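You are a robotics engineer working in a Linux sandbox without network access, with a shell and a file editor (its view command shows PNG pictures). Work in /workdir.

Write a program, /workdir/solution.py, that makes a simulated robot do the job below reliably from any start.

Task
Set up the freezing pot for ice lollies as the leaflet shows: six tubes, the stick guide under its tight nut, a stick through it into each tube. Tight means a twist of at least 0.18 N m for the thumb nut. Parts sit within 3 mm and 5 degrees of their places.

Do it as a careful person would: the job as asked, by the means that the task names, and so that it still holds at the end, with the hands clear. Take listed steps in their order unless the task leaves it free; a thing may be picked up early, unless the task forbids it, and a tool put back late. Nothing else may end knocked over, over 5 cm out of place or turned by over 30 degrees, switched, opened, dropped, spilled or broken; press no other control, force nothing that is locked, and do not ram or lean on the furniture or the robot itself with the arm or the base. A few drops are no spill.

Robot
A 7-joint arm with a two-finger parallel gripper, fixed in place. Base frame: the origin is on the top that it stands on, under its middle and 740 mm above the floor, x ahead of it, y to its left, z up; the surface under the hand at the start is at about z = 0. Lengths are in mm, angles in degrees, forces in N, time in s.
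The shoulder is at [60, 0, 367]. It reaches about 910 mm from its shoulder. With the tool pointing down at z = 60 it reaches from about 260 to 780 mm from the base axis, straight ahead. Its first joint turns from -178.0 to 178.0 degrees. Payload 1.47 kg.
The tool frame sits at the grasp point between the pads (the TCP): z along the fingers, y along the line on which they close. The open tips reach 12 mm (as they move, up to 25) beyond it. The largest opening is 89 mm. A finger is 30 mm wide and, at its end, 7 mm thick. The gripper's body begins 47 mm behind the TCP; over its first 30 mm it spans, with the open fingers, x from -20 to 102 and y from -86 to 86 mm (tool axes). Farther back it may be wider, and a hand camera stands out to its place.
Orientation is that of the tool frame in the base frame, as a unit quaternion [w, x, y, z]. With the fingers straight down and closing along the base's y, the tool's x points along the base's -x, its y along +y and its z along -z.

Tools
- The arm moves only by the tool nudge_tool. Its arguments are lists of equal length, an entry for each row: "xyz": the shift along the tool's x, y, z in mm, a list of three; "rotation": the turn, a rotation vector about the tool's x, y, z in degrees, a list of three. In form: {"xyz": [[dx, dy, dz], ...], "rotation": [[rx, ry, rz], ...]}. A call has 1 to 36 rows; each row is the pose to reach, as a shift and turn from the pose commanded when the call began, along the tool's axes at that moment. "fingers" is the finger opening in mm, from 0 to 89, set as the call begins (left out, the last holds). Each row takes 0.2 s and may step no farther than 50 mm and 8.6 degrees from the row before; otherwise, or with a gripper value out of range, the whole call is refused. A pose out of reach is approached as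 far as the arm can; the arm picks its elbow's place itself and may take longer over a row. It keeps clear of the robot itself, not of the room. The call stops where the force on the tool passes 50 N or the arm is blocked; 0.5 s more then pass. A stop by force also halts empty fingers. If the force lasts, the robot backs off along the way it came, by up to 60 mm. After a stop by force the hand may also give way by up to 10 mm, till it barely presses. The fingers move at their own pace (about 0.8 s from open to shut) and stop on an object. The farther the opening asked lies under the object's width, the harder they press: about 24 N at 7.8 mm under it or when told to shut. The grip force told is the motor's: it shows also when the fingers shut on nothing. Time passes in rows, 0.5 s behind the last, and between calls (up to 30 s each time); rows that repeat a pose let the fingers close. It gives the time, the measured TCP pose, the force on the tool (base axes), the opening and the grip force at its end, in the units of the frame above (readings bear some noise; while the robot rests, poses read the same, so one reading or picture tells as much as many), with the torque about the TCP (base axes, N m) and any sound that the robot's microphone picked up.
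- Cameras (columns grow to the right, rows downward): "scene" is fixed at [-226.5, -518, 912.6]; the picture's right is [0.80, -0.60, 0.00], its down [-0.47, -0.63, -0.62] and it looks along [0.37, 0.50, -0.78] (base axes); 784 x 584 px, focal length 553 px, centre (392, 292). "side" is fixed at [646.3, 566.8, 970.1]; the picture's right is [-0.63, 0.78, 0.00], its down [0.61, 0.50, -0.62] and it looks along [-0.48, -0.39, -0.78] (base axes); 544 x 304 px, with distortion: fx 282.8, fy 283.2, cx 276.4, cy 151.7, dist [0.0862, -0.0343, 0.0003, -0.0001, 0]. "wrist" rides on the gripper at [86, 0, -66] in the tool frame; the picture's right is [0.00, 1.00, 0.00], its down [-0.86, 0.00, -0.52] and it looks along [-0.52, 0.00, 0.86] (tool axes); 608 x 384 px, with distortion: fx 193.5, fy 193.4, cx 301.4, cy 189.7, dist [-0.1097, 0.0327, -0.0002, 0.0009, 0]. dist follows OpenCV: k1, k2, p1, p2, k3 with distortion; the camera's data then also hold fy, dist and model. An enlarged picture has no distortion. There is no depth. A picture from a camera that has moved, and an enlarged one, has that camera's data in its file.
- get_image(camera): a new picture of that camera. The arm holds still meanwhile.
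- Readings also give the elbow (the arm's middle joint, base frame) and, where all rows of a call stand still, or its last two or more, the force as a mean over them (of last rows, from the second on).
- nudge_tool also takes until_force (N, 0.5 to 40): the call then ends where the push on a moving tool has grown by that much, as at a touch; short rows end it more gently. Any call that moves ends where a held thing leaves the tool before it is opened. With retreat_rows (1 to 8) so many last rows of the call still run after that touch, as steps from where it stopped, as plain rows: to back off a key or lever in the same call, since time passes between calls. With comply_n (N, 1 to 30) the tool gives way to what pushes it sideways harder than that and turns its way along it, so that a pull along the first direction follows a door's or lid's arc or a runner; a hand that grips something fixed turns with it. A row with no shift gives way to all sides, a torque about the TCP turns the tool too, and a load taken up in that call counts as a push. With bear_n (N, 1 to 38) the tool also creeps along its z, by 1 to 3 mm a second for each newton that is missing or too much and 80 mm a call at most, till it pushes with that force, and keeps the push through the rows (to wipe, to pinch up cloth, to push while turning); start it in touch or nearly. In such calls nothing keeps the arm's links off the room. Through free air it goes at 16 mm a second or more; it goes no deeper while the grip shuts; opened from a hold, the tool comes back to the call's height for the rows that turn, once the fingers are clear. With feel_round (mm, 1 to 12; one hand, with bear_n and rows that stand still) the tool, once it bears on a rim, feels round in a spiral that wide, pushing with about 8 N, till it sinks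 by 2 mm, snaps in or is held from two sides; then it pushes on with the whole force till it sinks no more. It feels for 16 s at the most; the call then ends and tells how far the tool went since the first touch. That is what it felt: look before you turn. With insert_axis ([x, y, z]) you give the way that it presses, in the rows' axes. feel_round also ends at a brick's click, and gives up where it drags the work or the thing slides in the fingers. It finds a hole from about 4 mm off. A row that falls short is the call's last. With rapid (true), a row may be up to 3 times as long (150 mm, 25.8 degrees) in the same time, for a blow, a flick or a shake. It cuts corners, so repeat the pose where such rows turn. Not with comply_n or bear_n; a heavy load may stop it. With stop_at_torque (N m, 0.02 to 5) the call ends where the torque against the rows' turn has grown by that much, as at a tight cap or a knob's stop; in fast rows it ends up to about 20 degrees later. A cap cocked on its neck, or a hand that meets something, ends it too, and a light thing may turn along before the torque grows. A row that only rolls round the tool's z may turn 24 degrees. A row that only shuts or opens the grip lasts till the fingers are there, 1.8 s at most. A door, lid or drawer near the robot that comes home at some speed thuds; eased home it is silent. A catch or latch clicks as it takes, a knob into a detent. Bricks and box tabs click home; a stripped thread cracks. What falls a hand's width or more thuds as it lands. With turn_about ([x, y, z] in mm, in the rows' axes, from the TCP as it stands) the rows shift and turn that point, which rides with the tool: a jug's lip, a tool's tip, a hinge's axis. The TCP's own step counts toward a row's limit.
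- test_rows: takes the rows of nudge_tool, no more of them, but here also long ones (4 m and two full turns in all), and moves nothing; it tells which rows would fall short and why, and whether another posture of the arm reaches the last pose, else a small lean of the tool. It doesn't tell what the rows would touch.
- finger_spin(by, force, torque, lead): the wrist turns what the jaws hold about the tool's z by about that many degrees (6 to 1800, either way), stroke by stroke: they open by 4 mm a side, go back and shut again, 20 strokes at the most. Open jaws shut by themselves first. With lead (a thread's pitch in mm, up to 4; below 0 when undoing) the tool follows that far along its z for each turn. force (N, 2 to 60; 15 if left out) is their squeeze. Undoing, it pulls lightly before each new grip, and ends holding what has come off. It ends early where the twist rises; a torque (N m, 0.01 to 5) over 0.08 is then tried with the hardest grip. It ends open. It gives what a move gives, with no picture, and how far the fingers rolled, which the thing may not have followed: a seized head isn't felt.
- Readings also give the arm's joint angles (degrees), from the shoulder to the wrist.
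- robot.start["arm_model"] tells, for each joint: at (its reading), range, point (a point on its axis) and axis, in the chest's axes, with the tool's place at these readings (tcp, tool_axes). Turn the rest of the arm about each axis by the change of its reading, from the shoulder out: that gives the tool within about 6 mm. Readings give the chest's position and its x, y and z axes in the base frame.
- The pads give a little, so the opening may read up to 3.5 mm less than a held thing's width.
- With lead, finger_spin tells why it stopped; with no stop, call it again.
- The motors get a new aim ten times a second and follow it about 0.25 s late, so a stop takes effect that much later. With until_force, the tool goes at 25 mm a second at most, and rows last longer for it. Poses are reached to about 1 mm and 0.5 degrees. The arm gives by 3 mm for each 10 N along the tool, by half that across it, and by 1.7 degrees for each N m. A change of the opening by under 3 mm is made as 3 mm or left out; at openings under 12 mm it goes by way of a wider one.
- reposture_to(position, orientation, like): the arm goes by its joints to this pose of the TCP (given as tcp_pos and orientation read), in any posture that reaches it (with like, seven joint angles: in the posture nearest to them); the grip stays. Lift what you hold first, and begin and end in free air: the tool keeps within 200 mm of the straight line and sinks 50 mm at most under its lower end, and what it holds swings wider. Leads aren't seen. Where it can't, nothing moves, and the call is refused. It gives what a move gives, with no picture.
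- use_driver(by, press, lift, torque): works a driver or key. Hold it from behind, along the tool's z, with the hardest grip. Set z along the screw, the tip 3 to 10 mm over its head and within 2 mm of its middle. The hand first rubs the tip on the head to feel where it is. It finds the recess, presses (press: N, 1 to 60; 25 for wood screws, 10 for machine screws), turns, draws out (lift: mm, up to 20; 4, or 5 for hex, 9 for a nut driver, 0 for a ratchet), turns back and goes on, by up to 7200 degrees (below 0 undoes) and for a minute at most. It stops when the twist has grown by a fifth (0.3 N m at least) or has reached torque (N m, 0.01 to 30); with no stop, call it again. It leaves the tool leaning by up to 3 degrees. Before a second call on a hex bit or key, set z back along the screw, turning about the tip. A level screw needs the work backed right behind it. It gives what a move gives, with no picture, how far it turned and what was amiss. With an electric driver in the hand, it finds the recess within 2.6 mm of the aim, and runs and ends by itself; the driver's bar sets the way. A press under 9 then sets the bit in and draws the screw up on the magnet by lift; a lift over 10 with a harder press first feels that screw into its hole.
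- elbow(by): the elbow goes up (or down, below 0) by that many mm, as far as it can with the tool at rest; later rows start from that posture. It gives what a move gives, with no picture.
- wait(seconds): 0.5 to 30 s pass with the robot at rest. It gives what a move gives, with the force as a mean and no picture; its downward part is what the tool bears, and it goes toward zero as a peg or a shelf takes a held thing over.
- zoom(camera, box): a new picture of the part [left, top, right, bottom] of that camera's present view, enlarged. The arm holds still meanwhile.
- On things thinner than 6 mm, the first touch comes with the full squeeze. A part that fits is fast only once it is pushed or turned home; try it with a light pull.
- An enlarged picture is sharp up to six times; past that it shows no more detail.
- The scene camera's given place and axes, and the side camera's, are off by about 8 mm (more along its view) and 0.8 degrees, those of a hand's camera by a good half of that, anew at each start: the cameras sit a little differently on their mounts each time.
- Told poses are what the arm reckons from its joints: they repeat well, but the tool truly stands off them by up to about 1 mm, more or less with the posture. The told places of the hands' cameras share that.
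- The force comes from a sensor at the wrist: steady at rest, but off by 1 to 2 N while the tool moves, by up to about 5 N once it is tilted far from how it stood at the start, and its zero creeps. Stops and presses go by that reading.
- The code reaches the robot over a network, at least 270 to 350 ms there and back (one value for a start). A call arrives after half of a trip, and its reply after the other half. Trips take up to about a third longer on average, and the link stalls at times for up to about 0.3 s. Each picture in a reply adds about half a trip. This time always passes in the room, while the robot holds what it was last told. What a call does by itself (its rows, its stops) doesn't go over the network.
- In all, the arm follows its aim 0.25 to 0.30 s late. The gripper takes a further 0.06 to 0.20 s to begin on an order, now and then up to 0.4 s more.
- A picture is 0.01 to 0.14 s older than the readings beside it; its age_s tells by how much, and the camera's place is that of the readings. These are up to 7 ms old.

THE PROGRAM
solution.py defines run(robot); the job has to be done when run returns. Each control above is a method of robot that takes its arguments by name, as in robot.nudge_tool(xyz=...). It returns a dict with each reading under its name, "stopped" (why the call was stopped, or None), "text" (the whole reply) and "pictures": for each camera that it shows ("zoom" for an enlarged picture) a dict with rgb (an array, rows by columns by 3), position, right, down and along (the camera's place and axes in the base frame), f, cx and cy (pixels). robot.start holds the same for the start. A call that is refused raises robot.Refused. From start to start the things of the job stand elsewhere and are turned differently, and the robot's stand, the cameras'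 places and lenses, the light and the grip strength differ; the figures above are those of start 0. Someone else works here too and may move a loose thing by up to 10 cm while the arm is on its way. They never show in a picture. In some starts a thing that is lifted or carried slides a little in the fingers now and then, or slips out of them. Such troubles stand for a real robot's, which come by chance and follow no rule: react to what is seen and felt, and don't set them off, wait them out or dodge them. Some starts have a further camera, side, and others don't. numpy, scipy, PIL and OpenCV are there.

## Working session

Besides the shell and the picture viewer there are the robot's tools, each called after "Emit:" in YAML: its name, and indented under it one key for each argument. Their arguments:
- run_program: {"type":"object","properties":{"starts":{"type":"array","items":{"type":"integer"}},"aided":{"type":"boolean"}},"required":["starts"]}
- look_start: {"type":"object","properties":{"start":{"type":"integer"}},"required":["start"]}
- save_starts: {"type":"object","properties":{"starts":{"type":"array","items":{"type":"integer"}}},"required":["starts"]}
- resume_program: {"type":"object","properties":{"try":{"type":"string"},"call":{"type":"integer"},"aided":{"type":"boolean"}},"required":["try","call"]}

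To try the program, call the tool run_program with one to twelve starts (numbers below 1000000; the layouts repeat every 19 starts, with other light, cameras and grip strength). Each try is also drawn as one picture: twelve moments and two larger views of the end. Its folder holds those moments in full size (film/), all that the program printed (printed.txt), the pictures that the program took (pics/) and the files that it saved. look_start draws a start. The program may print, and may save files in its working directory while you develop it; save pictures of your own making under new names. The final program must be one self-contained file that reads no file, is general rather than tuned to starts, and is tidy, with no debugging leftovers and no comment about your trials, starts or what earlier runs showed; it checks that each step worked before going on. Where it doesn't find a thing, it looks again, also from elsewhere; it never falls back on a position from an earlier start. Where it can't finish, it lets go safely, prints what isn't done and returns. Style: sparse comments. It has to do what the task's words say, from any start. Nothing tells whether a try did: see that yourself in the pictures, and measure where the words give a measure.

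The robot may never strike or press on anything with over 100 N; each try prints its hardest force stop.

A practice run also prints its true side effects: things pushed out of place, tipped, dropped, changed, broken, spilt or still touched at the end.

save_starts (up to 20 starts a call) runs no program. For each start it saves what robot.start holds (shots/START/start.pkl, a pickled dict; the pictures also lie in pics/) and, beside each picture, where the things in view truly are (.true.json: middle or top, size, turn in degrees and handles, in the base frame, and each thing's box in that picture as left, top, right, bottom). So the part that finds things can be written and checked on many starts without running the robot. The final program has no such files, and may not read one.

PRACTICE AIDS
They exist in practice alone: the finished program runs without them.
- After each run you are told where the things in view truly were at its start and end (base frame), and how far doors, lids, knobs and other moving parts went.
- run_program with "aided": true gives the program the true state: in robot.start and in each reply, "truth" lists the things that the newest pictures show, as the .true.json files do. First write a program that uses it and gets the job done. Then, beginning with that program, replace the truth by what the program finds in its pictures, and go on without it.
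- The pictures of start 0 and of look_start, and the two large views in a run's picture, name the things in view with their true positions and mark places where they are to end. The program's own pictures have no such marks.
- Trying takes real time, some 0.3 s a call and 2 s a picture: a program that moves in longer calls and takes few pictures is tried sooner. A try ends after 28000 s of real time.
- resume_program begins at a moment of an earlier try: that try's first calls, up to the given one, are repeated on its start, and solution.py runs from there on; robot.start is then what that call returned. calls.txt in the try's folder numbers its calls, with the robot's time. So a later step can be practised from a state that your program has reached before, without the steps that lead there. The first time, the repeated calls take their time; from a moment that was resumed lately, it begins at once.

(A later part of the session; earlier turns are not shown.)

```bash
cd /workdir && cat src/b_view.py && cat src/c_fit.py
```

```text
class Camera:
    """What has been learnt about the wrist camera: mounting error, table colour, fingers in view."""

    def __init__(self):
        self.mount = np.zeros(6)
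        self.table = np.zeros(3, np.float32)
        self.fingers = None


class View:
    def __init__(self, picture, camera, wide=False):
        self.camera, self.wide = camera, wide
        self.rgb = picture['rgb'].astype(np.float32)
        u, _, vt = np.linalg.svd(np.array([picture['right'], picture['down'], picture['along']]).T)
        self.told = np.array(picture['position'], float), u @ vt
        self.focal = np.array([picture['f'], picture.get('fy', picture['f'])])
        self.centre = np.array([picture['cx'], picture['cy']]) - .5
        self.dist = picture.get('dist')
        log = np.log(cv2.GaussianBlur(self.rgb, (0, 0), .7) + 8)
        self.colour = np.stack([log[..., 0] - log[..., 1], log[..., 1] - log[..., 2], log[..., 1]], -1)

    def place(self):
        position, axes = self.told
        mount = self.camera.mount
        return position + axes @ mount[:3], axes @ Rotation.from_rotvec(mount[3:], degrees=True).as_matrix()

    def project(self, points):
        position, axes = self.place()
        d = (np.asarray(points, float) - position) @ axes
        u = d[..., :2] / np.maximum(d[..., 2:], 1e-3)
        if self.dist is not None:
            k1, k2, p1, p2, k3 = self.dist
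            x, y = u[..., 0], u[..., 1]
            r2 = np.minimum(x * x + y * y, 4.5)
            gain = 1 + r2 * (k1 + r2 * (k2 + r2 * k3))
            u = np.stack([x * gain + 2 * p1 * x * y + p2 * (r2 + 2 * x * x),
                          y * gain + 2 * p2 * x * y + p1 * (r2 + 2 * y * y)], -1)
        return u * self.focal + self.centre

    def sample(self, image, points):
        u = np.clip(self.project(points), -10, 5000).astype(np.float32)
        return cv2.remap(image, u[..., 0], u[..., 1], cv2.INTER_LINEAR, borderValue=(np.nan,) * 4)

    def unhidden(self, image):
        image = image.astype(np.float32)
        if self.wide and self.camera.fingers is not None:
            image[self.camera.fingers] = np.nan
        return image

    @cached_property
    def edges(self):
        """For each pixel, the cosine and sine of twice its edge's direction, times how clear the edge is."""
        blur = self.focal[0] / 400
        down, right = np.gradient(cv2.GaussianBlur(self.colour, (0, 0), blur) * [4, 3, 1] * max(blur, 1), axis=(0, 1))
        energy = (down ** 2 + right ** 2).sum(-1, keepdims=True) + .016 ** 2
        return self.unhidden(np.dstack([(down ** 2 - right ** 2).sum(-1), -2 * (down * right).sum(-1)]) / energy)

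    @cached_property
    def coloured(self):
        return np.max([self.feature(name) for name in ('wood', 'red', 'brass')], 0)

    def feature(self, name):
        """How much each pixel has the named look, from 0 to 1, judged against the table's colour."""
        red, yellow, light = np.moveaxis(self.colour - self.camera.table, -1, 0)
        looks = dict(
            table=lambda: ramp(abs(red), .09, .05) * ramp(yellow, -.11, -.06) * ramp(yellow, .25, .15) * ramp(light, -1.1, -.8),
            grey=lambda: ramp(yellow, -.06, -.12) * ramp(red, -.3, -.2) * ramp(light, -1.2, -.8),
            red=lambda: ramp(red, .25, .5) * ramp(yellow, .7, .5) * ramp(light, -2.6, -2.2),
            wood=lambda: ramp(red, .07, .12) * ramp(red, .45, .3) * ramp(yellow, -.02, .06) * ramp(yellow, .8, .55) * ramp(light, -1.3, -1),
            cane=lambda: ramp(yellow, -.08, 0) * ramp(red, .5, .35) * ramp(light, -1.4, -1),
            bamboo=lambda: ramp(ridges(yellow + 2 * red, int(self.focal[0] / 16)), .08, .2) * ramp(light, -1.4, -1.1),
            brass=lambda: np.maximum(ramp(yellow, .3, .7), ramp(light, .05, .12) * ramp(red, .03, .06)) * ramp(red, .6, .45),
            blue=lambda: ramp(yellow, -.3, -.5) * ramp(red, -.1, -.3),
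            dark=lambda: ramp(light + red, -.45, -1.2))
        return self.unhidden(looks[name]())


def ridges(image, width):
    return cv2.morphologyEx(image, cv2.MORPH_TOPHAT, np.ones((width, width), np.uint8))


def grid(centre, half, step):
    a, b = (c + np.arange(-h, h + step / 2, step) for c, h in zip(centre, np.broadcast_to(half, 2)))
    return np.stack(np.meshgrid(a, b, indexing='ij'), -1)


def at_height(xy, z):
    return np.concatenate([xy, np.broadcast_to(np.asarray(z, float)[..., None], xy.shape[:-1] + (1,))], -1)


def hidden(boxes, eye, cells, z):
    """Which cells of the level plane z lie behind solids, as seen from the eye."""
    mask, around = np.zeros(cells.shape[:2], np.uint8), unit(np.arange(16) * 22.5 + 11.25)
    step = cells[1, 0, 0] - cells[0, 0, 0]
    for x, y, yaw, half_x, half_y, radius, top in boxes:
        if top > z:
            foot = [x, y] + (around * radius + np.sign(around) * [half_x, half_y]) @ unit([yaw, yaw + 90])
            cast = eye[:2] + (foot - eye[:2]) * (eye[2] - z) / max(eye[2] - top, 20)
            corners = (np.vstack([foot, cast]) - cells[0, 0])[:, ::-1] / step
            cv2.fillConvexPoly(mask, cv2.convexHull(corners.round().astype(np.int32)), 1)
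    return mask > 0


def overhead(views, name, cells, z, boxes=()):
    """The mean of a feature over the views, in the level plane z, and where that plane was seen."""
    maps = np.array([np.where(hidden(boxes, view.place()[0], cells, z), np.nan,
                              view.sample(view.feature(name), at_height(cells, z))) for view in views])
    count = np.isfinite(maps).sum(0)
    mean = np.nansum(maps, 0) / np.maximum(count, min(len(views), 1.6))
    return mean.astype(np.float32), (count > 0).astype(np.float32)


def table_outline(views, least):
    cells = grid((420, 0), (900, 1000), 8)
    labels = ndimage.label(ndimage.binary_opening(overhead(views, 'table', cells, 0)[0] > least, iterations=3))[0]
    return cv2.convexHull(cells[labels == np.bincount(labels[labels > 0]).argmax()].astype(np.float32))[:, 0]


def band(inner, outer):
    return lambda x, y: (np.hypot(x, y) >= inner) & (np.hypot(x, y) <= outer)


def spots(centres, radius):
    return lambda x, y: np.min([np.hypot(x - a, y - b) for a, b in centres], 0) <= radius


def slab(half_x, half_y, y0=0):
    return lambda x, y: (abs(x) <= half_x) & (abs(y - y0) <= half_y)


def border(half_x, half_y, width):
    return lambda x, y: slab(half_x + width, half_y + width)(x, y) & ~slab(half_x, half_y)(x, y)


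def on_board(name, along, z, radius):
    return name, z, spots([(a, z * LEAFLET_LEAN - 98) for a in along], radius)


SIXFOLD = unit(np.arange(6) * 60)
BETWEEN = unit(np.arange(6) * 60 + 30)

POT_FACE = [('grey', 58, band(76, 86)), ('-grey', 58, band(95, 104))]
GUIDE_FACE = [('red', 12, spots(np.r_[30 * SIXFOLD, 42 * SIXFOLD], 5)), ('-red', 12, spots(48 * BETWEEN, 10))]

# For each kind: its radius, the turn after which it looks the same, the search step, the least score, and
# the regions that mark it as (feature, height, shape). A leading minus asks for the feature's absence.
TEMPLATES = {
    'pot': (105, 60, 4, .25, POT_FACE + [('grey', 58, spots(62 * BETWEEN, 8)), ('dark', 58, spots(RING * SIXFOLD, 11))]),
    'filled pot': (105, 60, 4, .25, POT_FACE + [('dark', 84, spots(RING * SIXFOLD, 9))]),
    'covered pot': (105, 60, 4, .25, POT_FACE + [(name, z + SEAT['guide'], shape) for name, z, shape in GUIDE_FACE]),
    'leaflet': (220, 360, 10, .001, [
        on_board('red', [51], 190, 24), on_board('red', [-27], 79, 24), on_board('red', [126], 58, 24),
        on_board('-red', [-150, -40, 140], 225, 24), on_board('-red', [-90, 50], 68, 20), on_board('blue', [8], 38, 22),
        ('table', 0, slab(205, 10, -120))]),
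    'tube block': (120, 180, 6, .5, [('wood', 32, border(76, 47, 7)), ('wood', 32, slab(80, 6)), ('-wood', 32, border(90, 61, 10))]),
    'stick block': (95, 180, 6, .45, [('wood', 38, slab(38, 63)), ('-wood', 38, border(45, 70, 10))]),
    'guide': (70, 60, 4, .3, GUIDE_FACE + [('red', 12, band(13, 19))]),
    'nut': (30, 0, 3, .3, [('brass', 14, band(6, 14)), ('-brass', 14, band(21, 29)), ('-wood', 14, band(24, 30))]),
    'tube': (22, 0, 3, .55, [('dark', 76, band(0, 8)), ('-dark', 76, band(14, 20))]),
    'fallen tube': (60, 180, 4, .4, [('-table', 20, slab(33, 5)), ('grey', 22, slab(33, 4)),
                                     ('table', 8, slab(40, 4, 24)), ('table', 8, slab(40, 4, -24))]),
    'fallen stick': (75, 180, 2, .48, [('bamboo', 4, slab(55, 1.5)), ('-bamboo', 4, border(64, 8, 5)), ('table', 2, border(64, 8, 5))]),
}


def match(kind, views, centre, half, step=None, boxes=()):
    """Where in an area the kind's template fits: (score, place, turn), the best first."""
    radius, period, usual_step, least, regions = TEMPLATES[kind]
    step = step or usual_step
    pad = int(radius / step) + 1
    cells = grid(centre, np.asarray(half) + pad * step, step)
    offsets = grid((0, 0), pad * step, step)
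    planes = {(name.lstrip('-'), z) for name, z, _ in regions}
    maps = {(name, z): overhead(views, name, cells, z, boxes) for name, z in planes}
    best, turn = np.zeros((2,) + cells.shape[:2])
    count = max(1, int(np.radians(period) * radius / (2.5 * step)))
    for yaw in np.arange(count) * period / count:
        score = 1
        for name, z, shape in regions:
            value, seen = maps[name.lstrip('-'), z]
            kernel = shape(*local(offsets, 0, yaw)).astype(np.float32)
            kernel /= kernel.sum()
            value = seen - value if name[0] == '-' else value
            score = score * cv2.filter2D(value, -1, kernel).clip(0) / cv2.filter2D(seen, -1, kernel).clip(.6)
        turn[score > best] = yaw
        best = np.maximum(best, score)
    cells, best, turn = (a[pad:-pad, pad:-pad] for a in (cells, best, turn))
    found = []
    while best.max() > least:
        i = np.unravel_index(best.argmax(), best.shape)
        found.append((best[i], cells[i], turn[i]))
        best[np.linalg.norm(cells - cells[i], axis=-1) < radius] = 0
    return found


def learn_colours(camera, views):
    cells = grid((400, 0), (220, 450), 10)
    colours = np.vstack([view.sample(view.colour, at_height(cells, 0)).reshape(-1, 3) for view in views])
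    colours = colours[np.isfinite(colours).all(1)]
    colours = colours[colours[:, 2] > np.percentile(colours[:, 2], 80) - .5]
    table = np.median(colours, 0)
    for _ in range(4):
        table = np.median(colours[np.abs(colours - table)[:, :2].max(1) < .05], 0)
    camera.table = table
    fingers = np.percentile([view.colour[..., 2] for view in views], 80, axis=0) < table[2] - .9
    fingers[:int(views[0].centre[1])] = False
    fingers[int(views[0].centre[1] + .75 * views[0].focal[1]):] = True
    camera.fingers = ndimage.binary_dilation(fingers, iterations=5)


# An outline is a list of (points, normals, channel): the channel rises along the normals.
REDNESS, YELLOWNESS, BRIGHTNESS, ANY_CHANGE = range(4)


def circle(centre, radius, count=24):
    normals = at_height(unit((np.arange(count) + .5) * 360 / count), 0)
    return centre + radius * normals, normals


def opening(centre, radius):
    return (*circle(np.asarray(centre, float), radius, 36), BRIGHTNESS)


def silhouette(points, normals, height, eye, channel):
    """Edge of an upright prism against its background: the foot on the near side, else the top."""
    near = ((eye - points) * normals).sum(1) > 0
    return points + np.outer(~near, height * UP), -normals, channel


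def tube_outline(eye):
    return [opening(76 * UP, 12)]


def hole_outline(eye):
    return [opening(POT_TOP * UP, HOLE_RADIUS)]


def nut_outline(eye):
    points, normals = circle(0, 16.1, 60)
    near = ((eye - points) * normals).sum(1) > np.linalg.norm(eye) / 4
    return [(points + 14 * UP, normals, ANY_CHANGE), (points[near], normals[near], ANY_CHANGE)]


def guide_outline(eye):
    points, normals = [], []
    for along in at_height(SIXFOLD, 0):
        rim, outward = circle(RING * along, 9.5)
        keep = outward @ along > -.5
        points.append(rim[keep])
        normals.append(outward[keep])
        for side in np.cross(along, UP), np.cross(UP, along):
            points.append(np.outer(np.arange(28, 44, 4), along) + 6.5 * side)
            normals.append(np.tile(side, (4, 1)))
    return [silhouette(np.vstack(points), np.vstack(normals), 12, eye, REDNESS)]


def block_outline(eye):
    points, normals = [], []
    for normal, depth, length in zip(at_height(unit(np.arange(4) * 90), 0), (40, 65) * 2, (65, 40) * 2):
        spread = np.arange(6 - length, length - 5, 4)
        points.append(depth * normal + np.outer(spread, np.cross(UP, normal)))
        normals.append(np.tile(normal, (len(spread), 1)))
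    return [silhouette(np.vstack(points), np.vstack(normals), 38, eye, REDNESS)]


def pot_outline(eye, empty=range(6), filled=()):
    points, normals = circle(POT_TOP * UP, POT_RADIUS, 120)
    side_seen = ((eye - points) * normals).sum(1) > 0
    return ([(points, np.where(side_seen[:, None], -normals, normals), YELLOWNESS)]
            + [opening([*RING * SIXFOLD[k], POT_TOP], HOLE_RADIUS) for k in empty]
            + [opening([*RING * SIXFOLD[k], SEAT['tube'] + HEIGHT['tube']], 12) for k in filled])


# For each kind: its outline, radius and height.
CLOSE_LOOKS = {'tube': (tube_outline, 14, 76), 'nut': (nut_outline, 17, 14), 'guide': (guide_outline, 66, 12),
               'stick block': (block_outline, 77, 38), 'fallen tube': (None, 42, 26), 'fallen stick': (None, 62, 6)}


def share(view, name, points):
    """The mean of a feature at these points, with those out of view left out."""
    values = view.sample(view.feature(name), points[None])
    return float(np.nansum(values) / max(np.isfinite(values).sum(), 1))


def standing(xy, yaw, z=0):
    return np.r_[xy, z], Rotation.from_euler('z', yaw, degrees=True).as_matrix()


def find_edges(view, outline, origin, axes, reach):
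    """Looks across a placed outline for its edges; gives them in the picture with a weight each."""
    eye = view.place()[0]
    across = np.arange(-reach, reach + .05, .1)
    own, found, normals, weights = [], [], [], []
    for points, outward, channel in outline((eye - origin) @ axes):
        own.append(points)
        points, outward = origin + points @ axes.T, outward @ axes.T
        profiles = view.sample(view.rgb if channel == BRIGHTNESS else view.colour,
                               points[:, None] + across[:, None] * outward[:, None])
        pixel = np.linalg.norm(points - eye, axis=1) / view.focal[0]
        slopes = ndimage.gaussian_filter1d(np.nan_to_num(profiles), max(1, 8 * pixel.mean()), 1, 1, mode='nearest')
        slopes = np.linalg.norm(slopes, axis=-1) if channel == ANY_CHANGE else slopes[..., int(channel == YELLOWNESS)]
        best = slopes.argmax(1)
        strength = slopes.max(1) * 10 * pixel / (1.5 if channel == BRIGHTNESS else .008)
        edge = points + across[best, None] * outward
        seen = view.project(edge)
        tangent = view.project(edge + np.cross(outward, axes[:, 2])) - seen
        normal = tangent[:, ::-1] * [1, -1] / np.linalg.norm(tangent, axis=1, keepdims=True).clip(1e-6)
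        sharp = (strength > 1) & (best > 0) & (best < len(across) - 1)
        found.append(seen)
        normals.append(normal * pixel[:, None])
        weights.append(np.where(np.isfinite(profiles).all((1, 2)), sharp, np.nan))
    return [np.concatenate(part) for part in (own, found, normals, weights)]


def fit(views, outline, placing, start, stiffness, reaches=(4, 2, 1)):
    """Fits an outline's parameters to edges; also gives the share of the outline that was met."""
    x = start = np.array(start, float)
    for reach in reaches:
        edges = [find_edges(view, outline, *placing(x), reach) for view in views]

        def misfit(x):
            origin, axes = placing(x)
            return np.concatenate([((view.project(origin + own @ axes.T) - seen) * normals).sum(1)[weights > 0]
                                   for view, (own, seen, normals, weights) in zip(views, edges)])

        x = x + least_squares(lambda d: np.r_[misfit(x + d), (x + d - start) * stiffness], np.zeros(len(x)),
                              loss='cauchy', f_scale=reach / 4, max_nfev=30).x
    weights = np.concatenate([e[3] for e in edges])
    return x, (abs(misfit(x)) < .6).sum() / max(np.isfinite(weights).sum(), .6 * len(weights))


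def fit_standing(view, outline, xy, yaw, z=0, reaches=(4, 2, 1)):
    x, met = fit([view], outline, lambda x: standing(x[:2], x[2], z), [*xy, yaw], [0, 0, .02], reaches)
    return x[:2], x[2], met


def fit_lying(view, kind, xy, yaw):
    """Measures a lying part by the strip of its own colour; also gives the share of its length seen."""
    name, z, length = ('grey', 24, 72) if kind == 'fallen tube' else ('bamboo', 4, 118)
    cells = grid(xy, length, .8)
    coloured = cells[overhead([view], name, cells, z)[0] > .5]
    for _ in range(3):
        along, across = local(coloured, xy, yaw)
        strip = (abs(along) < length / 2 + 14) & (abs(across) < z / 3 + 5)
        if strip.sum() < 100:
            return xy, yaw, 0
        slope, aside = np.polyfit(along[strip], across[strip], 1)
        ends = np.percentile(along[strip], [1, 99])
        xy = xy + ends.mean() * unit(yaw) + (aside + slope * ends.mean()) * unit(yaw + 90)
        yaw += np.degrees(np.arctan(slope))
    return xy, yaw, 1 - abs(np.ptp(ends) / length - 1)


def rising(heading, slope):
    return at_height(unit(heading) * np.cos(np.radians(slope))[..., None], np.sin(np.radians(slope)))


def outline_score(views, tubes):
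    """How well the outlines of tubes, given as rows of x, y, z, heading and slope, follow edges in the views."""
    along = np.r_[[38] * 5, 23, 8, -8, -23]
    along, around = np.r_[along, -along], unit(np.r_[0:181:45, [180] * 4, 180:361:45, [0] * 4])
    middles, axes = tubes[:, None, :3], rising(tubes[:, None, 3], tubes[:, None, 4])
    marks = []
    for view in views:
        sight = middles - view.place()[0]
        side = normalised(np.cross(axes, sight))
        bulge = np.cross(axes, side) * np.sign((axes * sight).sum(-1, keepdims=True))
        points = middles + along[:, None] * axes + 13 * (around[:, :1] * side + around[:, 1:] * bulge)
        pixels = view.project(points)
        x, y = np.moveaxis(normalised(np.roll(pixels, 1, 1) - np.roll(pixels, -1, 1)), -1, 0)
        agreement = (view.sample(view.edges, points) * np.dstack([x * x - y * y, 2 * x * y])).sum(-1)
        marks.append(np.c_[agreement, 1 - view.sample(view.coloured, middles + np.c_[-24:25:16] * axes)])
    marks = np.nansum(marks, 0) / (np.isfinite(marks).sum(0) + .5)
    sides, ends, steel = (np.s_[4:10], [13, 14, 15, 16, 17, 0]), (np.s_[1:4], np.s_[10:13]), [np.s_[18:]]
    return np.prod([marks[:, part].mean(1).clip(.05) ** weight
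                    for parts, weight in ((sides, .35), (ends, .1), (steel, .2)) for part in parts], 0)


def resting_poses(boxes):
    """The ways in which a tube may lie beside, against or on top of these solids, in batches."""
    cells = grid(*WORKSPACE, 4)
    tops = ((beside(cells, boxes) == 0) * boxes[:, 6]).max(-1)
    props = ndimage.maximum_filter(tops, 5)
    feet = np.argwhere((ndimage.maximum_filter(tops, 31) > 0) & (tops < 70))
    for heading, slope in product(range(0, 360, 10), range(0, 61, 12)):
        axis, cosine = rising(heading, slope), np.cos(np.radians(slope))
        z = tops[tuple(feet.T)] + 13 * cosine
        gaps = []
        for along in 20, 38, 56, 74:
            under = tuple((feet + along * axis[:2] / 4).round().astype(int).clip(0, np.array(tops.shape) - 1).T)
            gaps.append(z + along * axis[2] - [tops[under], props[under]])
        clear, propped = np.min(gaps, 0)
        rests = (clear > 7) & (propped < 13 / cosine + 3) & ((z < 14) | (slope < 20))
        middles = at_height(cells[tuple(feet[rests].T)], z[rests]) + 38 * axis
        if rests.any():
            yield np.c_[middles, np.tile([heading, slope], (len(middles), 1))]


def fit_propped(views, tube):
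    """Improves the pose of a tube by its outline; gives the score and the pose."""
    changes = np.array(list(product((-1, 0, 1), repeat=5))) * [1, 1, 1, 2, 2]
    for step in 3, 2, 1, 1, .5:
        nearby = tube + step * changes[tube[2] + step * changes[:, 2] > 12]
        scores = outline_score(views, nearby)
        tube = nearby[scores.argmax()]
    return scores.max(), tube


def propped_tubes(views, boxes):
    """The likeliest poses of tubes near or on the solids, judged by edges, since steel mirrors what is round it."""
    tubes = list(resting_poses(boxes))
    scores, tubes = np.concatenate([outline_score(views, batch) for batch in tubes]), np.vstack(tubes)
    found = []
    for _ in range(12):
        found.append(fit_propped(views, tubes[scores.argmax()]))
        scores[np.linalg.norm(tubes[:, :2] - tubes[scores.argmax(), :2], axis=1) < 25] = 0
    return [tube for score, tube in sorted(found, key=lambda hit: -hit[0]) if score > .4][:8]


def fit_mount(camera, views, sightings):
    """Finds the camera's mounting error and the pot's place from views of it; tells whether they agree."""
    def holes(xy, yaw):
        return at_height(xy + RING * unit(yaw + np.arange(6) * 60), POT_TOP)

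    def placing(x):
        camera.mount = x[3:]
        return standing(x[:2], x[2])

    def misfit(x):
        placing(x)
        return np.concatenate([(view.project(holes(x[:2], x[2])) - pixels).ravel() * 250 / view.focal[0]
                               for view, pixels in zip(views, seen)] + [x * stiffness])

    xy, yaw = sightings[0]
    seen = [view.project(holes(at, yaw + wrap(turn - yaw, 60))) for view, (at, turn) in zip(views, sightings)]
    stiffness = np.array([0, 0, 0, .1, .1, .1, 1, 1, 1])
    x = least_squares(misfit, np.r_[xy, yaw, camera.mount]).x
    x = fit(views, pot_outline, placing, x, stiffness / 2, (4, 4))[0]
    placing(x)
    places, _, met = zip(*(fit_standing(view, pot_outline, x[:2], x[2]) for view in views))
    log('mount', camera.mount, np.round(met, 2), np.ptp(places, axis=0))
    return x[:2], x[2], bool(min(met) > .7 and np.ptp(places, axis=0).max() < 2.5)
```

```bash
cd /workdir && cat src/d_arm.py && cat src/z_debug.py && cat build.sh dev/drops.py ed.py sm.sh lg.sh lib.py
```

```text
@dataclass(eq=False)
class Thing:
    kind: str
    xy: np.ndarray
    yaw: float = 0.
    z: float = 0.  # of a propped tube: the height of its middle and how steeply it rises
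    slope: float = 0.

    def point(self, x, y):
        return self.xy + x * unit(self.yaw) + y * unit(self.yaw + 90)


@dataclass
class Hold:
    """A part in the fingers: its foot in the tool frame, the tilt that sets it level, its turn and width."""
    kind: str
    foot: np.ndarray
    tilt: float
    turn: float = 0.
    width: float = 0.

    def tool_pose(self, xy, z, yaw):
        q = pose(xy, z, yaw, self.tilt)
        return moved(q, -frame(q) @ self.foot)


# Solids are upright rounded boxes: x, y, half length, half width, corner radius, top.
SOLIDS = {
    'tube': [(0, 0, 0, 0, 14, 76)],
    'fallen tube': [(0, 0, 38, 14, 0, 28)],
    'propped tube': [(0, 0, 38, 14, 0, 86)],
    'nut': [(0, 0, 0, 0, 17, 14)],
    'guide': [(0, 0, 0, 0, 66, 12)],
    'stick': [(0, 0, 0, 0, 4, 128)],
    'fallen stick': [(0, 0, 60, 3, 0, 6)],
    'tube block': [(0, 0, 85, 56, 0, 32)],
    'stick block': [(0, 0, 40, 65, 0, 38)],
    'pot': [(0, 0, 0, 0, POT_RADIUS, POT_TOP), (0, 0, 0, 0, 15, 86), (0, 0, 0, 0, 11, 98), (0, 0, 0, 0, 4, STUD_TOP)],
    'leaflet': [(0, (z * LEAFLET_LEAN - z / 7) / 2, 210, 97 - (z * LEAFLET_LEAN + z / 7) / 2, 8, z + 18) for z in range(0, 260, 18)],
    'wall': [(0, 135, 2000, 100, 0, 2000)],
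    'stand': [(-25, 45, 165, 182, 0, 100), (60, 0, 0, 0, 55, 250)]}

STAND = Thing('stand', np.zeros(2))

WRIST_HOUSING = (0, -58, 0, 48), (0, -72, -60, 38), (0, -55, -120, 40)

LOADS = {
    'tube': [(0, 0, z, 15) for z in (14, 30, 46, 62)],
    'fallen tube': [(x, 0, 14, 14) for x in (-26, 0, 26)],
    'nut': [(*10 * d, 8, 8) for d in SIXFOLD],
    'guide': [(*r * d, 8, 8) for d in SIXFOLD for r in (20, 40, 60)],
    'stick': [(0, 0, z, 5) for z in range(5, 120, 10)],
    'fallen stick': [(x, 0, 3, 4) for x in range(-55, 60, 10)]}


def wall_behind(leaflet, table):
    """The wall along the table's edge to which the leaflet turns its back."""
    yaws = leaflet.yaw + np.arange(-30, 31)
    yaw = yaws[np.argmin(np.ptp(table @ unit(yaws).T, axis=0) * np.ptp(table @ unit(yaws + 90).T, axis=0))]
    depths = table @ unit(yaw + 90)
    return Thing('wall', min(depths.max(), depths.min() + TABLE_DEPTH) * unit(yaw + 90), yaw)


def solids(thing, shapes=None):
    return [(*thing.point(x, y), thing.yaw, *rest) for x, y, *rest in shapes or SOLIDS[thing.kind]]


def beside(points, boxes):
    """How far each point lies outside each solid, seen from above."""
    d = points[..., None, :2] - boxes[:, :2]
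    along, across = (abs((d * unit(boxes[:, 2] + turn)).sum(-1)) - boxes[:, 3 + i] for i, turn in enumerate((0, 90)))
    return (np.hypot(along.clip(0), across.clip(0)) - boxes[:, 5]).clip(0)


def clearance(spheres, boxes):
    return (np.hypot(beside(spheres, boxes), (spheres[:, None, 2] - boxes[:, 6]).clip(0)) - spheres[:, None, 3]).min()


def fingertips(width):
    """How far the fingertips stand beyond the TCP at this opening."""
    return np.sqrt(55 ** 2 - (width / 2 - 9) ** 2) - 29.1


def hand_spheres(width):
    """The fingers and the rest of the hand as spheres (x, y, z, radius) in the tool frame."""
    tip, half = fingertips(width), width / 2
    knuckle = 44 + .38 * width
    finger = [(x, half + 3.5, tip - back, 4) for x in (-12.5, 0, 12.5) for back in (4, 14, 25, 37)]
    finger += [(x, half + 8, tip - back, 7) for x in (-3, 3) for back in (14, 26, 38)]
    finger += [(0, half + 9 + f * (knuckle - half - 9), tip - 45 - 30 * f, 12 + 5 * f) for f in (0, .33, .66, 1)]
    body = [(0, y, z, r) for y in (-30, 0, 30) for z, r in ((-72, 27), (-100, 34), (-135, 42))]
    body += [(-42, 0, z, 22) for z in (-96, -114)] + [(62, 0, -110, 17), (95, 0, -85, 27), (0, 0, -180, 45), (0, 0, -235, 55)]
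    return np.array(finger + [(x, -y, z, r) for x, y, z, r in finger], float), np.array(body, float)


def chain(joints):
    """The tool's place and axes, the elbow, the wrist and the forearm's axes for these joint angles."""
    offsets = [(0, 0, 0), (0, 0, 0), (0, 0, 293), (52.5, 0, 0), (-77.5, 0, 342.5), (0, 0, 0), (-76, 0, 97)]
    turns = Rotation.from_rotvec(np.eye(3)[[2, 1, 2, 1, 2, 1, 2]] * np.array(joints)[:, None], degrees=True).as_matrix()
    points, axes = [np.r_[AXIS, SHOULDER_Z]], [np.eye(3)]
    for offset, turn in zip(offsets, turns):
        points.append(points[-1] + axes[-1] @ offset)
        axes.append(axes[-1] @ turn)
    return points[-1] + 150 * axes[-1][:, 2], axes[-1] * [-1, -1, 1], points[4], points[5], axes[5]


def mast_gap(elbow):
    return np.linalg.norm(elbow[:2] - MAST) - MAST_ROOM


def solve(q, swivel, fold):
    """Joint angles for a pose, with the elbow swung aside by swivel and folded no further than fold, or None."""
    axes = frame(q)
    z = axes[:, 2]
    flange = q[:3] - HAND_LENGTH * z - np.r_[AXIS, SHOULDER_Z]
    outward = np.r_[unit(bearing(flange)), 0]
    link = np.cross(z, np.cross(UP, outward))
    for _ in range(8):
        link /= np.linalg.norm(link)
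        wrist = flange - WRIST_OFFSET * link
        span = np.linalg.norm(wrist)
        if not 90 < span < 660:
            return None
        reach = min(span, 648)
        lift = np.arccos((UPPER_ARM ** 2 + reach ** 2 - FOREARM ** 2) / (2 * UPPER_ARM * reach))
        bend = np.arccos((UPPER_ARM ** 2 + FOREARM ** 2 - reach ** 2) / (2 * UPPER_ARM * FOREARM))
        shoulder = np.degrees(np.arctan2(np.hypot(*wrist[:2]), wrist[2]) - lift) - 10.16
        elbow = 202.91 - np.degrees(bend)
        swung = Rotation.from_rotvec(swivel * wrist / span, degrees=True)
        upper, forearm = (swung * Rotation.from_euler(
            'ZY', [(bearing(wrist), shoulder), (bearing(wrist), shoulder + elbow)], degrees=True)).as_matrix()
        aside = forearm[:, 2] - (forearm[:, 2] @ z) * z
        if np.linalg.norm(aside) > .02:
            link = aside * np.sign(aside @ link)
    link /= np.linalg.norm(link)
    last = np.array([-link, np.cross(link, z), z]).T
    between, lean = forearm.T @ last, np.sign(shoulder)
    joints = np.array([bearing(lean * upper[:, 2]), lean * np.degrees(np.arccos(min(upper[2, 2], 1))),
                       bearing(lean * upper[2] * [-1, 1, 0]), elbow, bearing([between[1, 1], -between[0, 1]]),
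                       bearing([between[2, 2], -between[2, 0]]), bearing(last.T @ -axes[:, 0])])
    within = span < 644 and abs(shoulder) < 112 and elbow < fold and abs(joints[4]) < 130
    if within and -90 < joints[5] < 170 and abs(joints[6]) < 160 and np.linalg.norm(chain(joints)[0] - q[:3]) < 4:
        return joints
    return None


def posture(q, fold=FOLD):
    """Joint angles for a pose, with the elbow upright unless the mast is in its way, or None."""
    for swivel in 0, 12, -12, 24, -24:
        joints = solve(q, swivel, fold)
        if joints is None or mast_gap(chain(joints)[2]) > 8:
            return joints
    return None


def room(joints, width, boxes, hold=None):
    """The least gaps to the solids: of the fingers with what they hold, and of the rest of the arm."""
    tcp, axes, elbow, wrist, forearm = chain(joints)
    fingers, body = hand_spheres(width)
    if hold:
        load = np.array(LOADS[hold.kind], float)
        load[:, :3] = hold.foot + load[:, :3] @ frame(pose((0, 0), 0, -hold.turn, hold.tilt))
        fingers = np.vstack([fingers, load])
    for spheres in fingers, body:
        spheres[:, :3] = tcp + spheres[:, :3] @ axes.T
    body = np.vstack([body, [(*wrist + f * (elbow - wrist), 55) for f in np.linspace(0, 1, 7)],
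                      [(*wrist + forearm @ centre, radius) for *centre, radius in WRIST_HOUSING]])
    return clearance(fingers, boxes), min(clearance(body, boxes), (body[:, 2] - body[:, 3]).min(), 4 * mast_gap(elbow))


class Arm:
    """Moves the tool; aim is the pose last commanded, at the one last measured."""

    def __init__(self, robot):
        self.robot = robot
        self.read(robot.start)
        self.aim = self.at

    def read(self, reply):
        self.reply = reply
        self.joints, self.width = np.array(reply['joint angles']), reply['opening']
        self.at = self.pose_of(reply['tcp_pos'], Rotation.from_quat(np.roll(reply['orientation'], -1)).as_matrix())
        return reply['stopped']

    @staticmethod
    def pose_of(position, axes):
        return np.r_[position, Rotation.from_matrix(axes @ FLIP).as_euler('ZYX', degrees=True) * [1, -1, 1]]

    def rows(self, poses, **options):
        """Goes through the poses; tells why it stopped, if it did."""
        for i in range(0, len(poses), 36):
            part, axes = poses[i:i + 36], frame(self.aim)
            stopped = self.read(self.robot.nudge_tool(
                xyz=[((q[:3] - self.aim[:3]) @ axes).tolist() for q in part],
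                rotation=[Rotation.from_matrix(axes.T @ frame(q)).as_rotvec(degrees=True).tolist() for q in part],
                **options))
            short = any(key.startswith('out of reach') for key in self.reply)
            self.aim = self.at if stopped or short else part[-1]
            if stopped:
                return stopped
        return None

    def line(self, q, step):
        change = np.r_[q[:3] - self.aim[:3], wrap(q[3:] - self.aim[3:])]
        count = int(max(np.linalg.norm(change[:3]) / step, np.linalg.norm(change[3:]) / 7)) + 1
        return [self.aim + change * (i + 1) / count for i in range(count)]

    def move(self, q, step=40, **options):
        """A straight move that has to arrive."""
        stopped = self.rows(self.line(q, step), **options)
        if stopped or np.linalg.norm(self.at[:3] - q[:3]) > 5:
            raise Trouble(f'a move did not arrive ({stopped or "out of reach"})')

    def corrected(self, q):
        """The pose to command so as to be measured at q, given the present tracking error."""
        return q + np.r_[self.aim[:3] - self.at[:3], wrap(self.aim[3:] - self.at[3:])].clip(-2, 2)

    def feel(self, q, force=4, step=4):
        """A straight move that ends at a touch; tells whether it did."""
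        stopped = self.rows(self.line(q, step), until_force=force)
        if stopped and 'as much as was asked' not in stopped:
            raise Trouble(stopped)
        return bool(stopped)

    def search(self):
        """Feels round for the hole that what is held has just missed, and pushes it in."""
        self.rows([self.aim] * 2, bear_n=5, feel_round=3)
        self.aim = self.at

    def grip(self, width):
        self.rows([self.aim], fingers=width)

    def swing(self, joints):
        """Goes to a posture along the straight way between the joint angles."""
        start = self.joints
        legs = int(np.abs((joints - start) / [45, 50, 90, 70, 120, 70, 400]).max()) + 1
        for leg in range(legs):
            way = [start + (joints - start) * (leg + f) / legs for f in (.25, .5, .75, 1)]
            position, axes = chain(way[-1])[:2]
            try:
                stopped = self.read(self.robot.reposture_to(
                    position=position.tolist(), orientation=np.roll(Rotation.from_matrix(axes).as_quat(), 1).tolist(),
                    like=way[-1].tolist()))
            except self.robot.Refused:
                log('REFUSED', way[-1])
                for between in way:
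                    self.move(self.pose_of(*chain(between)[:2]))
                continue
            self.aim = self.at if stopped else self.pose_of(position, axes)
            if stopped:
                raise Trouble(stopped)


import pickle as _pickle, builtins as _b, traceback as _tb
_log = open('log.txt', 'a')
def log(*a):
    _b.print(*a, file=_log, flush=True)
def print(*a):
    log('PRINT', *a); _b.print(*a)
np.set_printoptions(suppress=True, precision=2, linewidth=200)
class Spy:
    def __init__(s, robot):
        s.robot, s.start, s.Refused, s.pics, s.n, s.truth, s.last = robot, robot.start, robot.Refused, [], 0, {}, robot.start
        s.seen(robot.start)
    def seen(s, r):
        for t in r.get('truth', []): s.truth.setdefault((t['name'], tuple(t['centre'])), t)
    def __getattr__(s, name):
        def call(**kw):
            s.n += 1
            who = '<'.join(f.name for f in _tb.extract_stack()[-2:-7:-1] if f.name not in ('rows', 'run', '_run', '<module>'))
            r = getattr(s.robot, name)(**kw)
            if name in ('get_image', 'zoom'):
                s.seen(r)
                s.pics.append(dict(tag=who, call=s.n, pic=list(r['pictures'].values())[0], truth=r.get('truth'), tcp=s.last['tcp_pos'], ori=s.last['orientation'], w=s.last['opening']))
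                near = [(t['name'][-5:], [int(c) for c in t['centre']], int(t['yaw']), int(t['tilt'])) for t in r.get('truth', []) if np.hypot(*(np.array(t['centre'][:2]) - s.last['tcp_pos'][:2])) < (90 if 'look_at<' in who + '<' else 30) or (t['name'] == 'freezing pot' and 'pot' in who)]
                log(f'#{s.n} pic{len(s.pics) - 1} {who} {near if name == "zoom" else ""}'.replace(', ', ','))
            elif 'tcp_pos' in r:
                s.last = r
                q = Arm.pose_of(r['tcp_pos'], Rotation.from_quat(np.roll(r['orientation'], -1)).as_matrix())
                extra = [(k, str(r[k])[:90]) for k in r if k not in ('time_s', 'tcp_pos', 'orientation', 'contact_force', 'wrist_torque', 'opening', 'gripper_force', 'joint angles', 'elbow', 'chest position', 'chest axes', 'text', 'stopped', 'pictures', 'truth', 'mean force') and not k.startswith(('joints allow', 'stopped'))]
                log(f"#{s.n} {r['time_s']:.0f}s {who} {q.round(1).tolist()} F{r['contact_force']} T{r['wrist_torque'][2]} w{r['opening']} {np.round(r['joint angles']).astype(int).tolist()} {(r['stopped'] or '')[:60]} {extra or ''}".replace(', ', ','))
            return r
        return call
_run = run
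def run(robot):
    spy = Spy(robot)
    try:
        _run(spy)
    except Exception:
        log(_tb.format_exc()); print('CRASH', _tb.format_exc()[-200:])
    finally:
        _pickle.dump(dict(log=spy.pics, truth=list(spy.truth.values())), open('data.pkl', 'wb'))
#!/bin/bash
cd /workdir; if [ "$1" = final ]; then cat src/[a-y]_*.py | grep -v '^ *log(' > solution.py; else cat src/*.py > solution.py; fi; python -m pyflakes solution.py 2>/dev/null; python -m py_compile solution.py; wc -l solution.py


class Job(Job):
    rng = None
    def drop(s, where):
        log('STAGED drop', s.hold.kind, where, s.arm.at.round())
        s.arm.grip(min(89, s.arm.width + 12)); s.arm.rows([s.arm.aim] * 3); s.hold = None; s.mode = None
        raise Trouble('staged drop')
    def pick(s, thing, options=grasps):
        if s.rng is None:
            s.rng = np.random.default_rng(int(s.robot.start['tcp_pos'][0] * 10)); s.left = dict(DROPS)
        grasp = super().pick(thing, options); s.mode = None
        if grasp:
            kind = s.hold.kind.split()[-1]
            if s.left.get(kind, 0) > 0 and s.rng.random() < dict(stick=.5, tube=.4).get(kind, 1):
                s.left[kind] -= 1
                s.mode = s.rng.choice(['lift', 'transit', 'pot', 'hover'], p=[.55, .2, .15, .1])
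                if s.mode == 'lift':
                    s.arm.move(moved(s.arm.aim, -s.rng.uniform(0, 45) * UP), 15); s.drop('lift')
        return grasp
    mode = None
    def travel(s, q, lowest=None):
        if s.hold and s.mode == 'transit':
            super().travel(np.r_[s.arm.at[:2] + (q[:2] - s.arm.at[:2]) * s.rng.uniform(.2, .8), max(q[2], s.arm.at[2]), q[3:]], lowest); s.drop('transit')
        super().travel(q, lowest)
        if s.hold and s.mode == 'pot': s.drop('pot')
        if s.hold and s.mode == 'hover': s.mode = 'pot'
def sub(f,a,b):
    s=open(f).read(); assert s.count(a)==1,(f,a,s.count(a)); open(f,'w').write(s.replace(a,b))
def between(f,a,z,b):
    s=open(f).read(); assert s.count(a)==1,(f,a,s.count(a)); i=s.index(a); j=s.index(z,i) if z else len(s); open(f,'w').write(s[:i]+b+s[j:])
G,V,F,A,P,J,S=('/workdir/src/'+n+'.py' for n in('a_geo','b_view','c_fit','d_arm','d_plan','e_job','f_steps'))
#!/bin/bash
# summary of the latest run of each start
for s in "$@"; do d=$(ls -d /workdir/runs/*_start$s | tail -1); echo "== $s ($((s%19))) $(grep '^#.*s ' $d/log.txt | tail -1 | cut -d' ' -f1,2)"
grep -E '^(insert|searched|PRINT|tight|nut height|REFUSED|mount|ends)' $d/log.txt | sed -E 's/^insert (.)[a-z]* [^[]*\[[^]]*\] ([-0-9.]+) True/\1\2/; s/^searched /→/; s/np.float64//g; s/([0-9]\.[0-9][0-9])[0-9]*/\1/g; s/^tight \[(0, )*/tight [/; s/^mount \[[^]]*\]/cal/; s/PRINT Trouble:/!!/; s/  */ /g' | cut -c1-110 | tr '\n' ';'; echo; done
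#!/bin/bash
# compact log: lg.sh RUNDIR [pattern]
sed 's/Thing(kind=//; s/xy=array//; s/np.float64//g; s/zoom<zoom_on<//; s/<work//; s/<take//; s/\([0-9]\.[0-9][0-9]\)[0-9]*/\1/g; s/  */ /g' $(ls -d /workdir/runs/*_start$1 | tail -1)/log.txt
import glob,pickle,json,time,sys
exec(''.join(open(f).read() for f in sorted(glob.glob('/workdir/src/[a-y]_*.py'))))
from mont import mont
np.set_printoptions(suppress=True,precision=2,linewidth=200)
def load(s):
    return pickle.load(open(sorted(glob.glob(f'/workdir/runs/*_start{s}/data.pkl'))[-1], 'rb'))
NAMES={'pot':'freezing pot','leaflet':'leaflet','tube':'lolly tube','fallen tube':'lolly tube','guide':'stick guide','nut':'thumb nut','tube block':'tube block','stick block':'stick block'}
def truth(D,kind):
    return [t for t in D['truth'] if t['name']==NAMES[kind] and (t['tilt']>45)==kind.startswith('fallen')]
def session(s):
    """data, camera with the learnt colours and logged mount"""
    import re
    f=sorted(glob.glob(f'/workdir/runs/*_start{s}/data.pkl'))[-1]
    D=pickle.load(open(f,'rb')); cam=Camera()
    learn_colours(cam,[View(l['pic'],cam,True) for l in D['log'] if l['tag'].startswith('picture<overview')][:8])
    try: cam.mount=np.array(re.findall(r'^mount \[(.*?)\]',open(f.replace('data.pkl','log.txt')).read(),re.M)[0].split(),float)
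    except Exception: cam.mount=pickle.load(open('/workdir/cal2.pkl','rb'))[s]
    return D,cam
def tr(l,name): return [t for t in l['truth'] or [] if t['name']==name]
```

```bash
cd /workdir && cat t38.py && python t38.py | tail -40; ls runs | tail -12
```

```text
import glob,re,collections
C=collections.Counter(); runs=0; slipruns=0; picks=collections.Counter()
for f in sorted(glob.glob('runs/0[12]*/log.txt')):
    L=open(f).read().split('\n')
    if not any('grip<pick' in l for l in L): continue
    runs+=1; w=None; n=0; prev=None; pk=collections.Counter()
    for l in L:
        m=re.match(r'#\d+ \d+s (\S+) \[([^\]]*)\] .* w([\d.]+) ',l)
        if not m: continue
        who,q,ww=m[1],[float(x) for x in m[2].split(',')],float(m[3])
        if who.startswith('grip<pick') and ww>3: w={6:'stick',25:'tube',26:'tube',32:'nut',33:'nut',19:'eye',18:'eye',77:'guide',76:'guide',5:'stick'}.get(round(ww),ww); z0=q[2]; pk[w]+=1
        if 'left the tool' in l:
            n+=1; print(f[5:-8],w,who[:34],'dz',round(q[2]-z0)); C[w]+=1
    if n: slipruns+=1; picks+=pk
print(runs,slipruns,C,picks)
016_start51 tube move<pick<take<fit_tube dz 74
021_start100 tube move<pick<take<insert dz 100
021_start100 eye swing<travel<put_down<take<insert dz 159
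021_start79 tube move<pick<take<insert dz 59
021_start79 tube swing<travel<look_at_pot<insert<fi dz 191
021_start79 tube move<pick<raise_up<take dz 100
021_start79 tube move<pick<raise_up<take dz 76
022_start119 tube move<pick<take<insert dz 100
022_start119 tube swing<travel<look_at_pot<insert<fi dz 167
022_start119 tube move<pick<take<insert dz 88
022_start119 tube grip<pick<raise_up<take dz 0
023_start111 tube move<pick<stage dz 88
024_start108 tube move<pick<stage dz 62
024_start113 tube move<pick<stage dz 66
025_start101 tube feel<insert<fit_tube<work dz 35
025_start101 tube move<pick<take<insert dz 73
025_start101 tube move<pick<raise_up<take dz 77
025_start101 guide move<pick<take<insert dz 100
025_start105 eye move<pick<take<insert dz 55
025_start128 stick swing<travel<look_at_pot<insert<fi dz 139
025_start128 stick move<lay_stick_down<back_off<work dz 89
025_start97 tube move<pick<take<insert dz 59
025_start97 tube move<put_down<raise_up<take dz 21
025_start97 tube move<put_down<take<insert dz 132
026_start102 nut move<pick<pick<take dz 62
026_start99 tube swing<travel<travel<look_at_pot<in dz 166
026_start99 tube move<pick<pick<take dz 88
026_start99 eye swing<travel<travel<put_down<take dz 150
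026_start99 stick swing<travel<travel<look_at_pot<in dz 202
026_start99 stick swing<travel<travel<look_at_pot<in dz 224
36 13 Counter({'tube': 21, 'stick': 4, 'eye': 3, 'guide': 1, 'nut': 1}) Counter({'tube': 122, 'stick': 68, 'nut': 11, 'guide': 10, 'eye': 7, 49.9: 3, 43.9: 1, 44.5: 1, 49.6: 1, 28.0: 1})
025_start106
025_start112
025_start115
025_start128
025_start138
025_start97
026_start102
026_start103
026_start104
026_start95
026_start98
026_start99
```

```bash
cd /workdir && grep -h "^close Thing(kind='nut'" runs/0[12]*/log.txt | awk '{print $(NF-1), $NF}' | sort -n | tr '\n' ';'; echo; ./lg.sh 95 | grep -n -E "nut|PRINT" | head -30 | cut -c1-220
```

```text
0.37 0.17;0.37 0.17;0.37 0.32;0.53 0.49;0.61 0.51;0.61 0.55;0.61 0.57;0.61 0.58;0.62 0.55;0.64 0.56;0.66 0.54;0.67 0.51;0.68 0.57;0.71 0.98;0.74 0.51;0.74 0.93;0.75 0.55;0.76 0.96;0.77 0.96;0.82 0.73;0.9 0.95;0.9 0.96;0.91 0.96;0.93 0.69;0.93 0.91;0.95 0.42;0.96 0.96;0.96 0.96;0.97 0.66;0.97 0.94;0.97 0.96;0.98 0.89;0.98 0.93;0.98 0.96;0.99 0.83;0.99 0.85;1.0 0.87;1.0 0.89;1.0 0.89;1.0 0.93;1.0 0.94;1.0 0.94;1.0 0.94;1.0 0.94;1.0 0.95;1.0 0.96;1.0 0.96;1.0 0.97;1.0 0.97;1.0 0.97;1.0 0.98;1.0 0.99;1.0 0.99;1.0 0.99;
247:PRINT Trouble: staged drop
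306:#258 pic57 look_at<hover<pick [('b nut',[180,-27,7],-96,0)]
307:close 'nut', ([181., -29.]), yaw=(0.0), z=0.0, slope=0.0) -> [178.99 -26.59] -9.6 1.0 0.87
314:STAGED drop nut lift [185. -28. 129. -20. -20. -0.]
317:PRINT Trouble: staged drop
352:#298 pic67 look_at<hover<pick [('b nut',[172,-48,17],-45,90)]
353:close 'nut', ([169., -50.]), yaw=(0.0), z=0.0, slope=0.0) -> [166.35 -44.02] -8.7 0.93 0.69
359:PRINT Trouble: the fingers missed the nut
394:#335 pic77 look_at<hover<pick [('b nut',[171,-45,16],-10,90)]
395:close 'nut', ([169., -47.]), yaw=(0.0), z=0.0, slope=0.0) -> [168.96 -43.73] -5.0 0.61 0.58
401:PRINT Trouble: the fingers missed the nut
436:#372 pic87 look_at<hover<pick [('b nut',[171,-44,16],-20,90)]
437:close 'nut', ([169., -44.]), yaw=(0.0), z=0.0, slope=0.0) -> [169.09 -44.22] 13.1 0.67 0.51
443:PRINT Trouble: the fingers missed the nut
478:#409 pic97 look_at<hover<pick [('b nut',[172,-44,16],-9,90)]
479:close 'nut', ([172., -47.]), yaw=(0.0), z=0.0, slope=0.0) -> [166.21 -43.33] 4.4 0.61 0.55
485:PRINT Trouble: the fingers missed the nut
520:#446 pic107 look_at<hover<pick [('b nut',[171,-44,16],-10,90)]
521:close 'nut', ([169., -44.]), yaw=(0.0), z=0.0, slope=0.0) -> [165.95 -43.39] 0.7 0.61 0.57
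527:PRINT Trouble: the fingers missed the nut
562:#483 pic117 look_at<hover<pick [('b nut',[172,-44,16],-10,90)]
563:close 'nut', ([169., -44.]), yaw=(0.0), z=0.0, slope=0.0) -> [167.05 -41.98] -13.3 0.62 0.55
569:PRINT Trouble: the fingers missed the nut
604:#520 pic127 look_at<hover<pick [('b nut',[172,-43,16],-10,90)]
605:close 'nut', ([169., -44.]), yaw=(0.0), z=0.0, slope=0.0) -> [168.42 -42.34] 10.4 0.61 0.51
611:PRINT Trouble: the fingers missed the nut
646:#557 pic137 look_at<hover<pick [('b nut',[173,-44,17],-20,90)]
647:close 'nut', ([172., -47.]), yaw=(0.0), z=0.0, slope=0.0) -> [164.44 -44.82] 3.8 0.64 0.56
653:PRINT Trouble: the fingers missed the nut
688:#594 pic147 look_at<hover<pick [('b nut',[172,-44,16],1,90)]
```

```bash
cd /workdir && cat dev/scenario.py | head -60; cat mock.py | head -80; cat t16.py
```

```text
def stage(job):
    rng = np.random.default_rng(int(job.pot.xy[0]) + int(job.robot.start['tcp_pos'][0]))
    arm = job.arm
    def edge_spots(block, hx, hy):
        for side in range(4):
            n = block.yaw + 90 * side; d, l = (hx, hy) if side % 2 == 0 else (hy, hx)
            for a in np.linspace(-l + 25, l - 25, 3):
                yield block.xy + d * unit(n) + a * unit(n + 90), n
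    tb, sb = job.all_of('tube block')[0], job.all_of('stick block')[0]
    ring = [(job.pot.xy + 90 * unit(a), a) for a in range(0, 360, 20)]
    plans = dict(
        block=[(p + 38 * unit(n), 0, n + 180 + rng.uniform(-25, 25)) for p, n in edge_spots(tb, 85, 56)],
        pot=[(p + 42 * unit(n), 0, n + 180 + rng.uniform(-10, 10)) for p, n in ring],
        along=[(p + 22 * unit(n) + 35 * unit(n + t), 0, n - t * 1.08) for p, n in edge_spots(tb, 85, 56) for t in (90, -90)],
        onblock=[(tb.point(s * 40, 0), 32, tb.yaw + 180 * (s > 0)) for s in (1, -1)],
        onpot=[(job.pot.xy + 66 * unit(job.pot.yaw + 30 + a), 58, job.pot.yaw + 30 + a + t) for a in range(0, 360, 60) for t in (130, -130)])
    used = []
    for name in SCENARIO:
        tube = next(t for t in job.all_of('tube') if (g := job.plan(t)) and g.pose[4] == 0)
        job.pick(tube); hold = job.hold; boxes = job.boxes()
        for i in rng.permutation(len(plans[name])):
            xy, z, heading = plans[name][i]
            if any(np.linalg.norm(xy - u) < 110 for u in used) or (z == 0 and clearance(np.array([[*xy, 0, 14]]), boxes) < 4): continue
            ways = [(Hold('tube', hold.foot, t), heading + 180 * (t > 0)) for t in (27, -27)]
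            ways = [(h, y) for h, y in ways if merit(h.tool_pose(xy, z + 6, y), 40, boxes) is not None]
            if ways:
                h, y = ways[0]; used.append(xy)
                job.travel(h.tool_pose(xy, z + 110, y)); arm.move(h.tool_pose(xy, z + 25, y), 20); arm.feel(h.tool_pose(xy, z + 3, y), 2, 2)
                log('STAGED', name, xy, heading)
                job.things.append(Thing('propped tube', xy + 30 * unit(heading), heading)); job.let_go()
                break
        else:
            job.put_down()


def _run(robot):
    job = Job(robot)
    job.survey()
    try: stage(job)
    except Trouble as e: print(e)
    job.left_to_do = lambda: [(job.fit_tube, 'tube')] * (6 - len(job.tubes))
    job.work()
    print('tubes', job.tubes)
# kinematic dry run of the whole job on true layouts (no pictures)
import lib
from lib import *
lib.log=lambda *a: None
class Fake:
    class Refused(Exception): pass
    def __init__(s,st): s.start=st
from t7 import layout
class MArm(Arm):
    def rows(s,poses,**o):
        for q in poses:
            j=posture(q)
            if j is not None: s.joints=j
        s.at=s.aim=np.array(poses[-1]); s.reply=dict(stopped=None,wrist_torque=[0,0,0])
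        if 'fingers' in o: s.width=o['fingers']
    def swing(s,j): s.joints=j; s.at=s.aim=s.pose_of(*chain(j)[:2])
    def feel(s,q,force=4,step=4): s.rows([moved(q,UP*{3.5:5,2.5:4}.get(force,0))]); return force==3.5
class MJob(Job):
    def look_at(s,t): pass
    def zoom_on(s,*a): return type('V',(),dict(wide=0))
    def open_end(s,t): return t.yaw
    def look_at_pot(s,yaw=None):
        yaws=[yaw]*(yaw is not None)+[polar(s.pot.xy)[0]+t for t in (0,60,-60,120,-120)]
        q=next(s.pot_views(yaws),None)
        if q is None: raise Trouble('no pot view')
        s.travel(q)
    def hover(s,thing,options):
        g=super().hover(thing,options); s.g=g; return g
    def pick(s,thing,options=grasps):
        grip=s.arm.grip; s.arm.grip=lambda w: grip(w or GRIPS[s.g.grip][1])
        g=super().pick(thing,options); del s.arm.grip
        s.out.append(f"{g.grip[0] if g.grip[0]!='f' else 'F'}{g.pose[4]:.0f}".replace('0','',int(g.pose[4]==0))); return g
    def fit_tube(s): s.tubes.add(s.insert('tube',84))
    def fit_guide(s): s.insert('guide',112); s.guide_on=True
    def fit_nut(s): s.insert('nut',112); s.nut_on=True
    def tighten_nut(s): s.out.append(f'T{s.turning_range()[1]}'); s.tight=True
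    def fit_stick(s): s.sticks.add(s.insert('stick',112))
def make(s,T=None):
    j=MJob(Fake(pickle.load(open(f'shots/{s}/start.pkl','rb')))); j.arm=MArm(j.robot); j.out=[]
    j.arm.swing(posture(pose((410,0),350,0)))
    j.table=np.array([[-100,-800],[850,-800],[850,800],[-100,800]],np.float32)[:,None]
    for th in T or layout(s):
        if th.kind=='pot': j.pot=th
        else: j.things.append(th)
    n={1:-135,6:180,2:45,3:-45,5:-45,9:-45,14:-45,16:-45,18:-45,10:-45,11:-45}.get(s,0); d={1:235,6:225}.get(s,700)
    j.fixtures=[STAND,Thing('wall',AXIS+d*unit(n),n-90)]
    return j
def dry(j):
    try:
        while j.left_to_do(): j.left_to_do()[0][0]()
    except Trouble as e: j.out.append('!! '+str(e))
    return ' '.join(j.out)
from mock import *
from multiprocessing import Pool
def f(s):
    t=time.time(); j=make(s); return f'{s} r{polar(j.pot.xy)[1]:.0f} {dry(j)} ({time.time()-t:.0f}s)'
if __name__=='__main__':
    print('\n'.join(Pool(2).map(f,range(19))))
```

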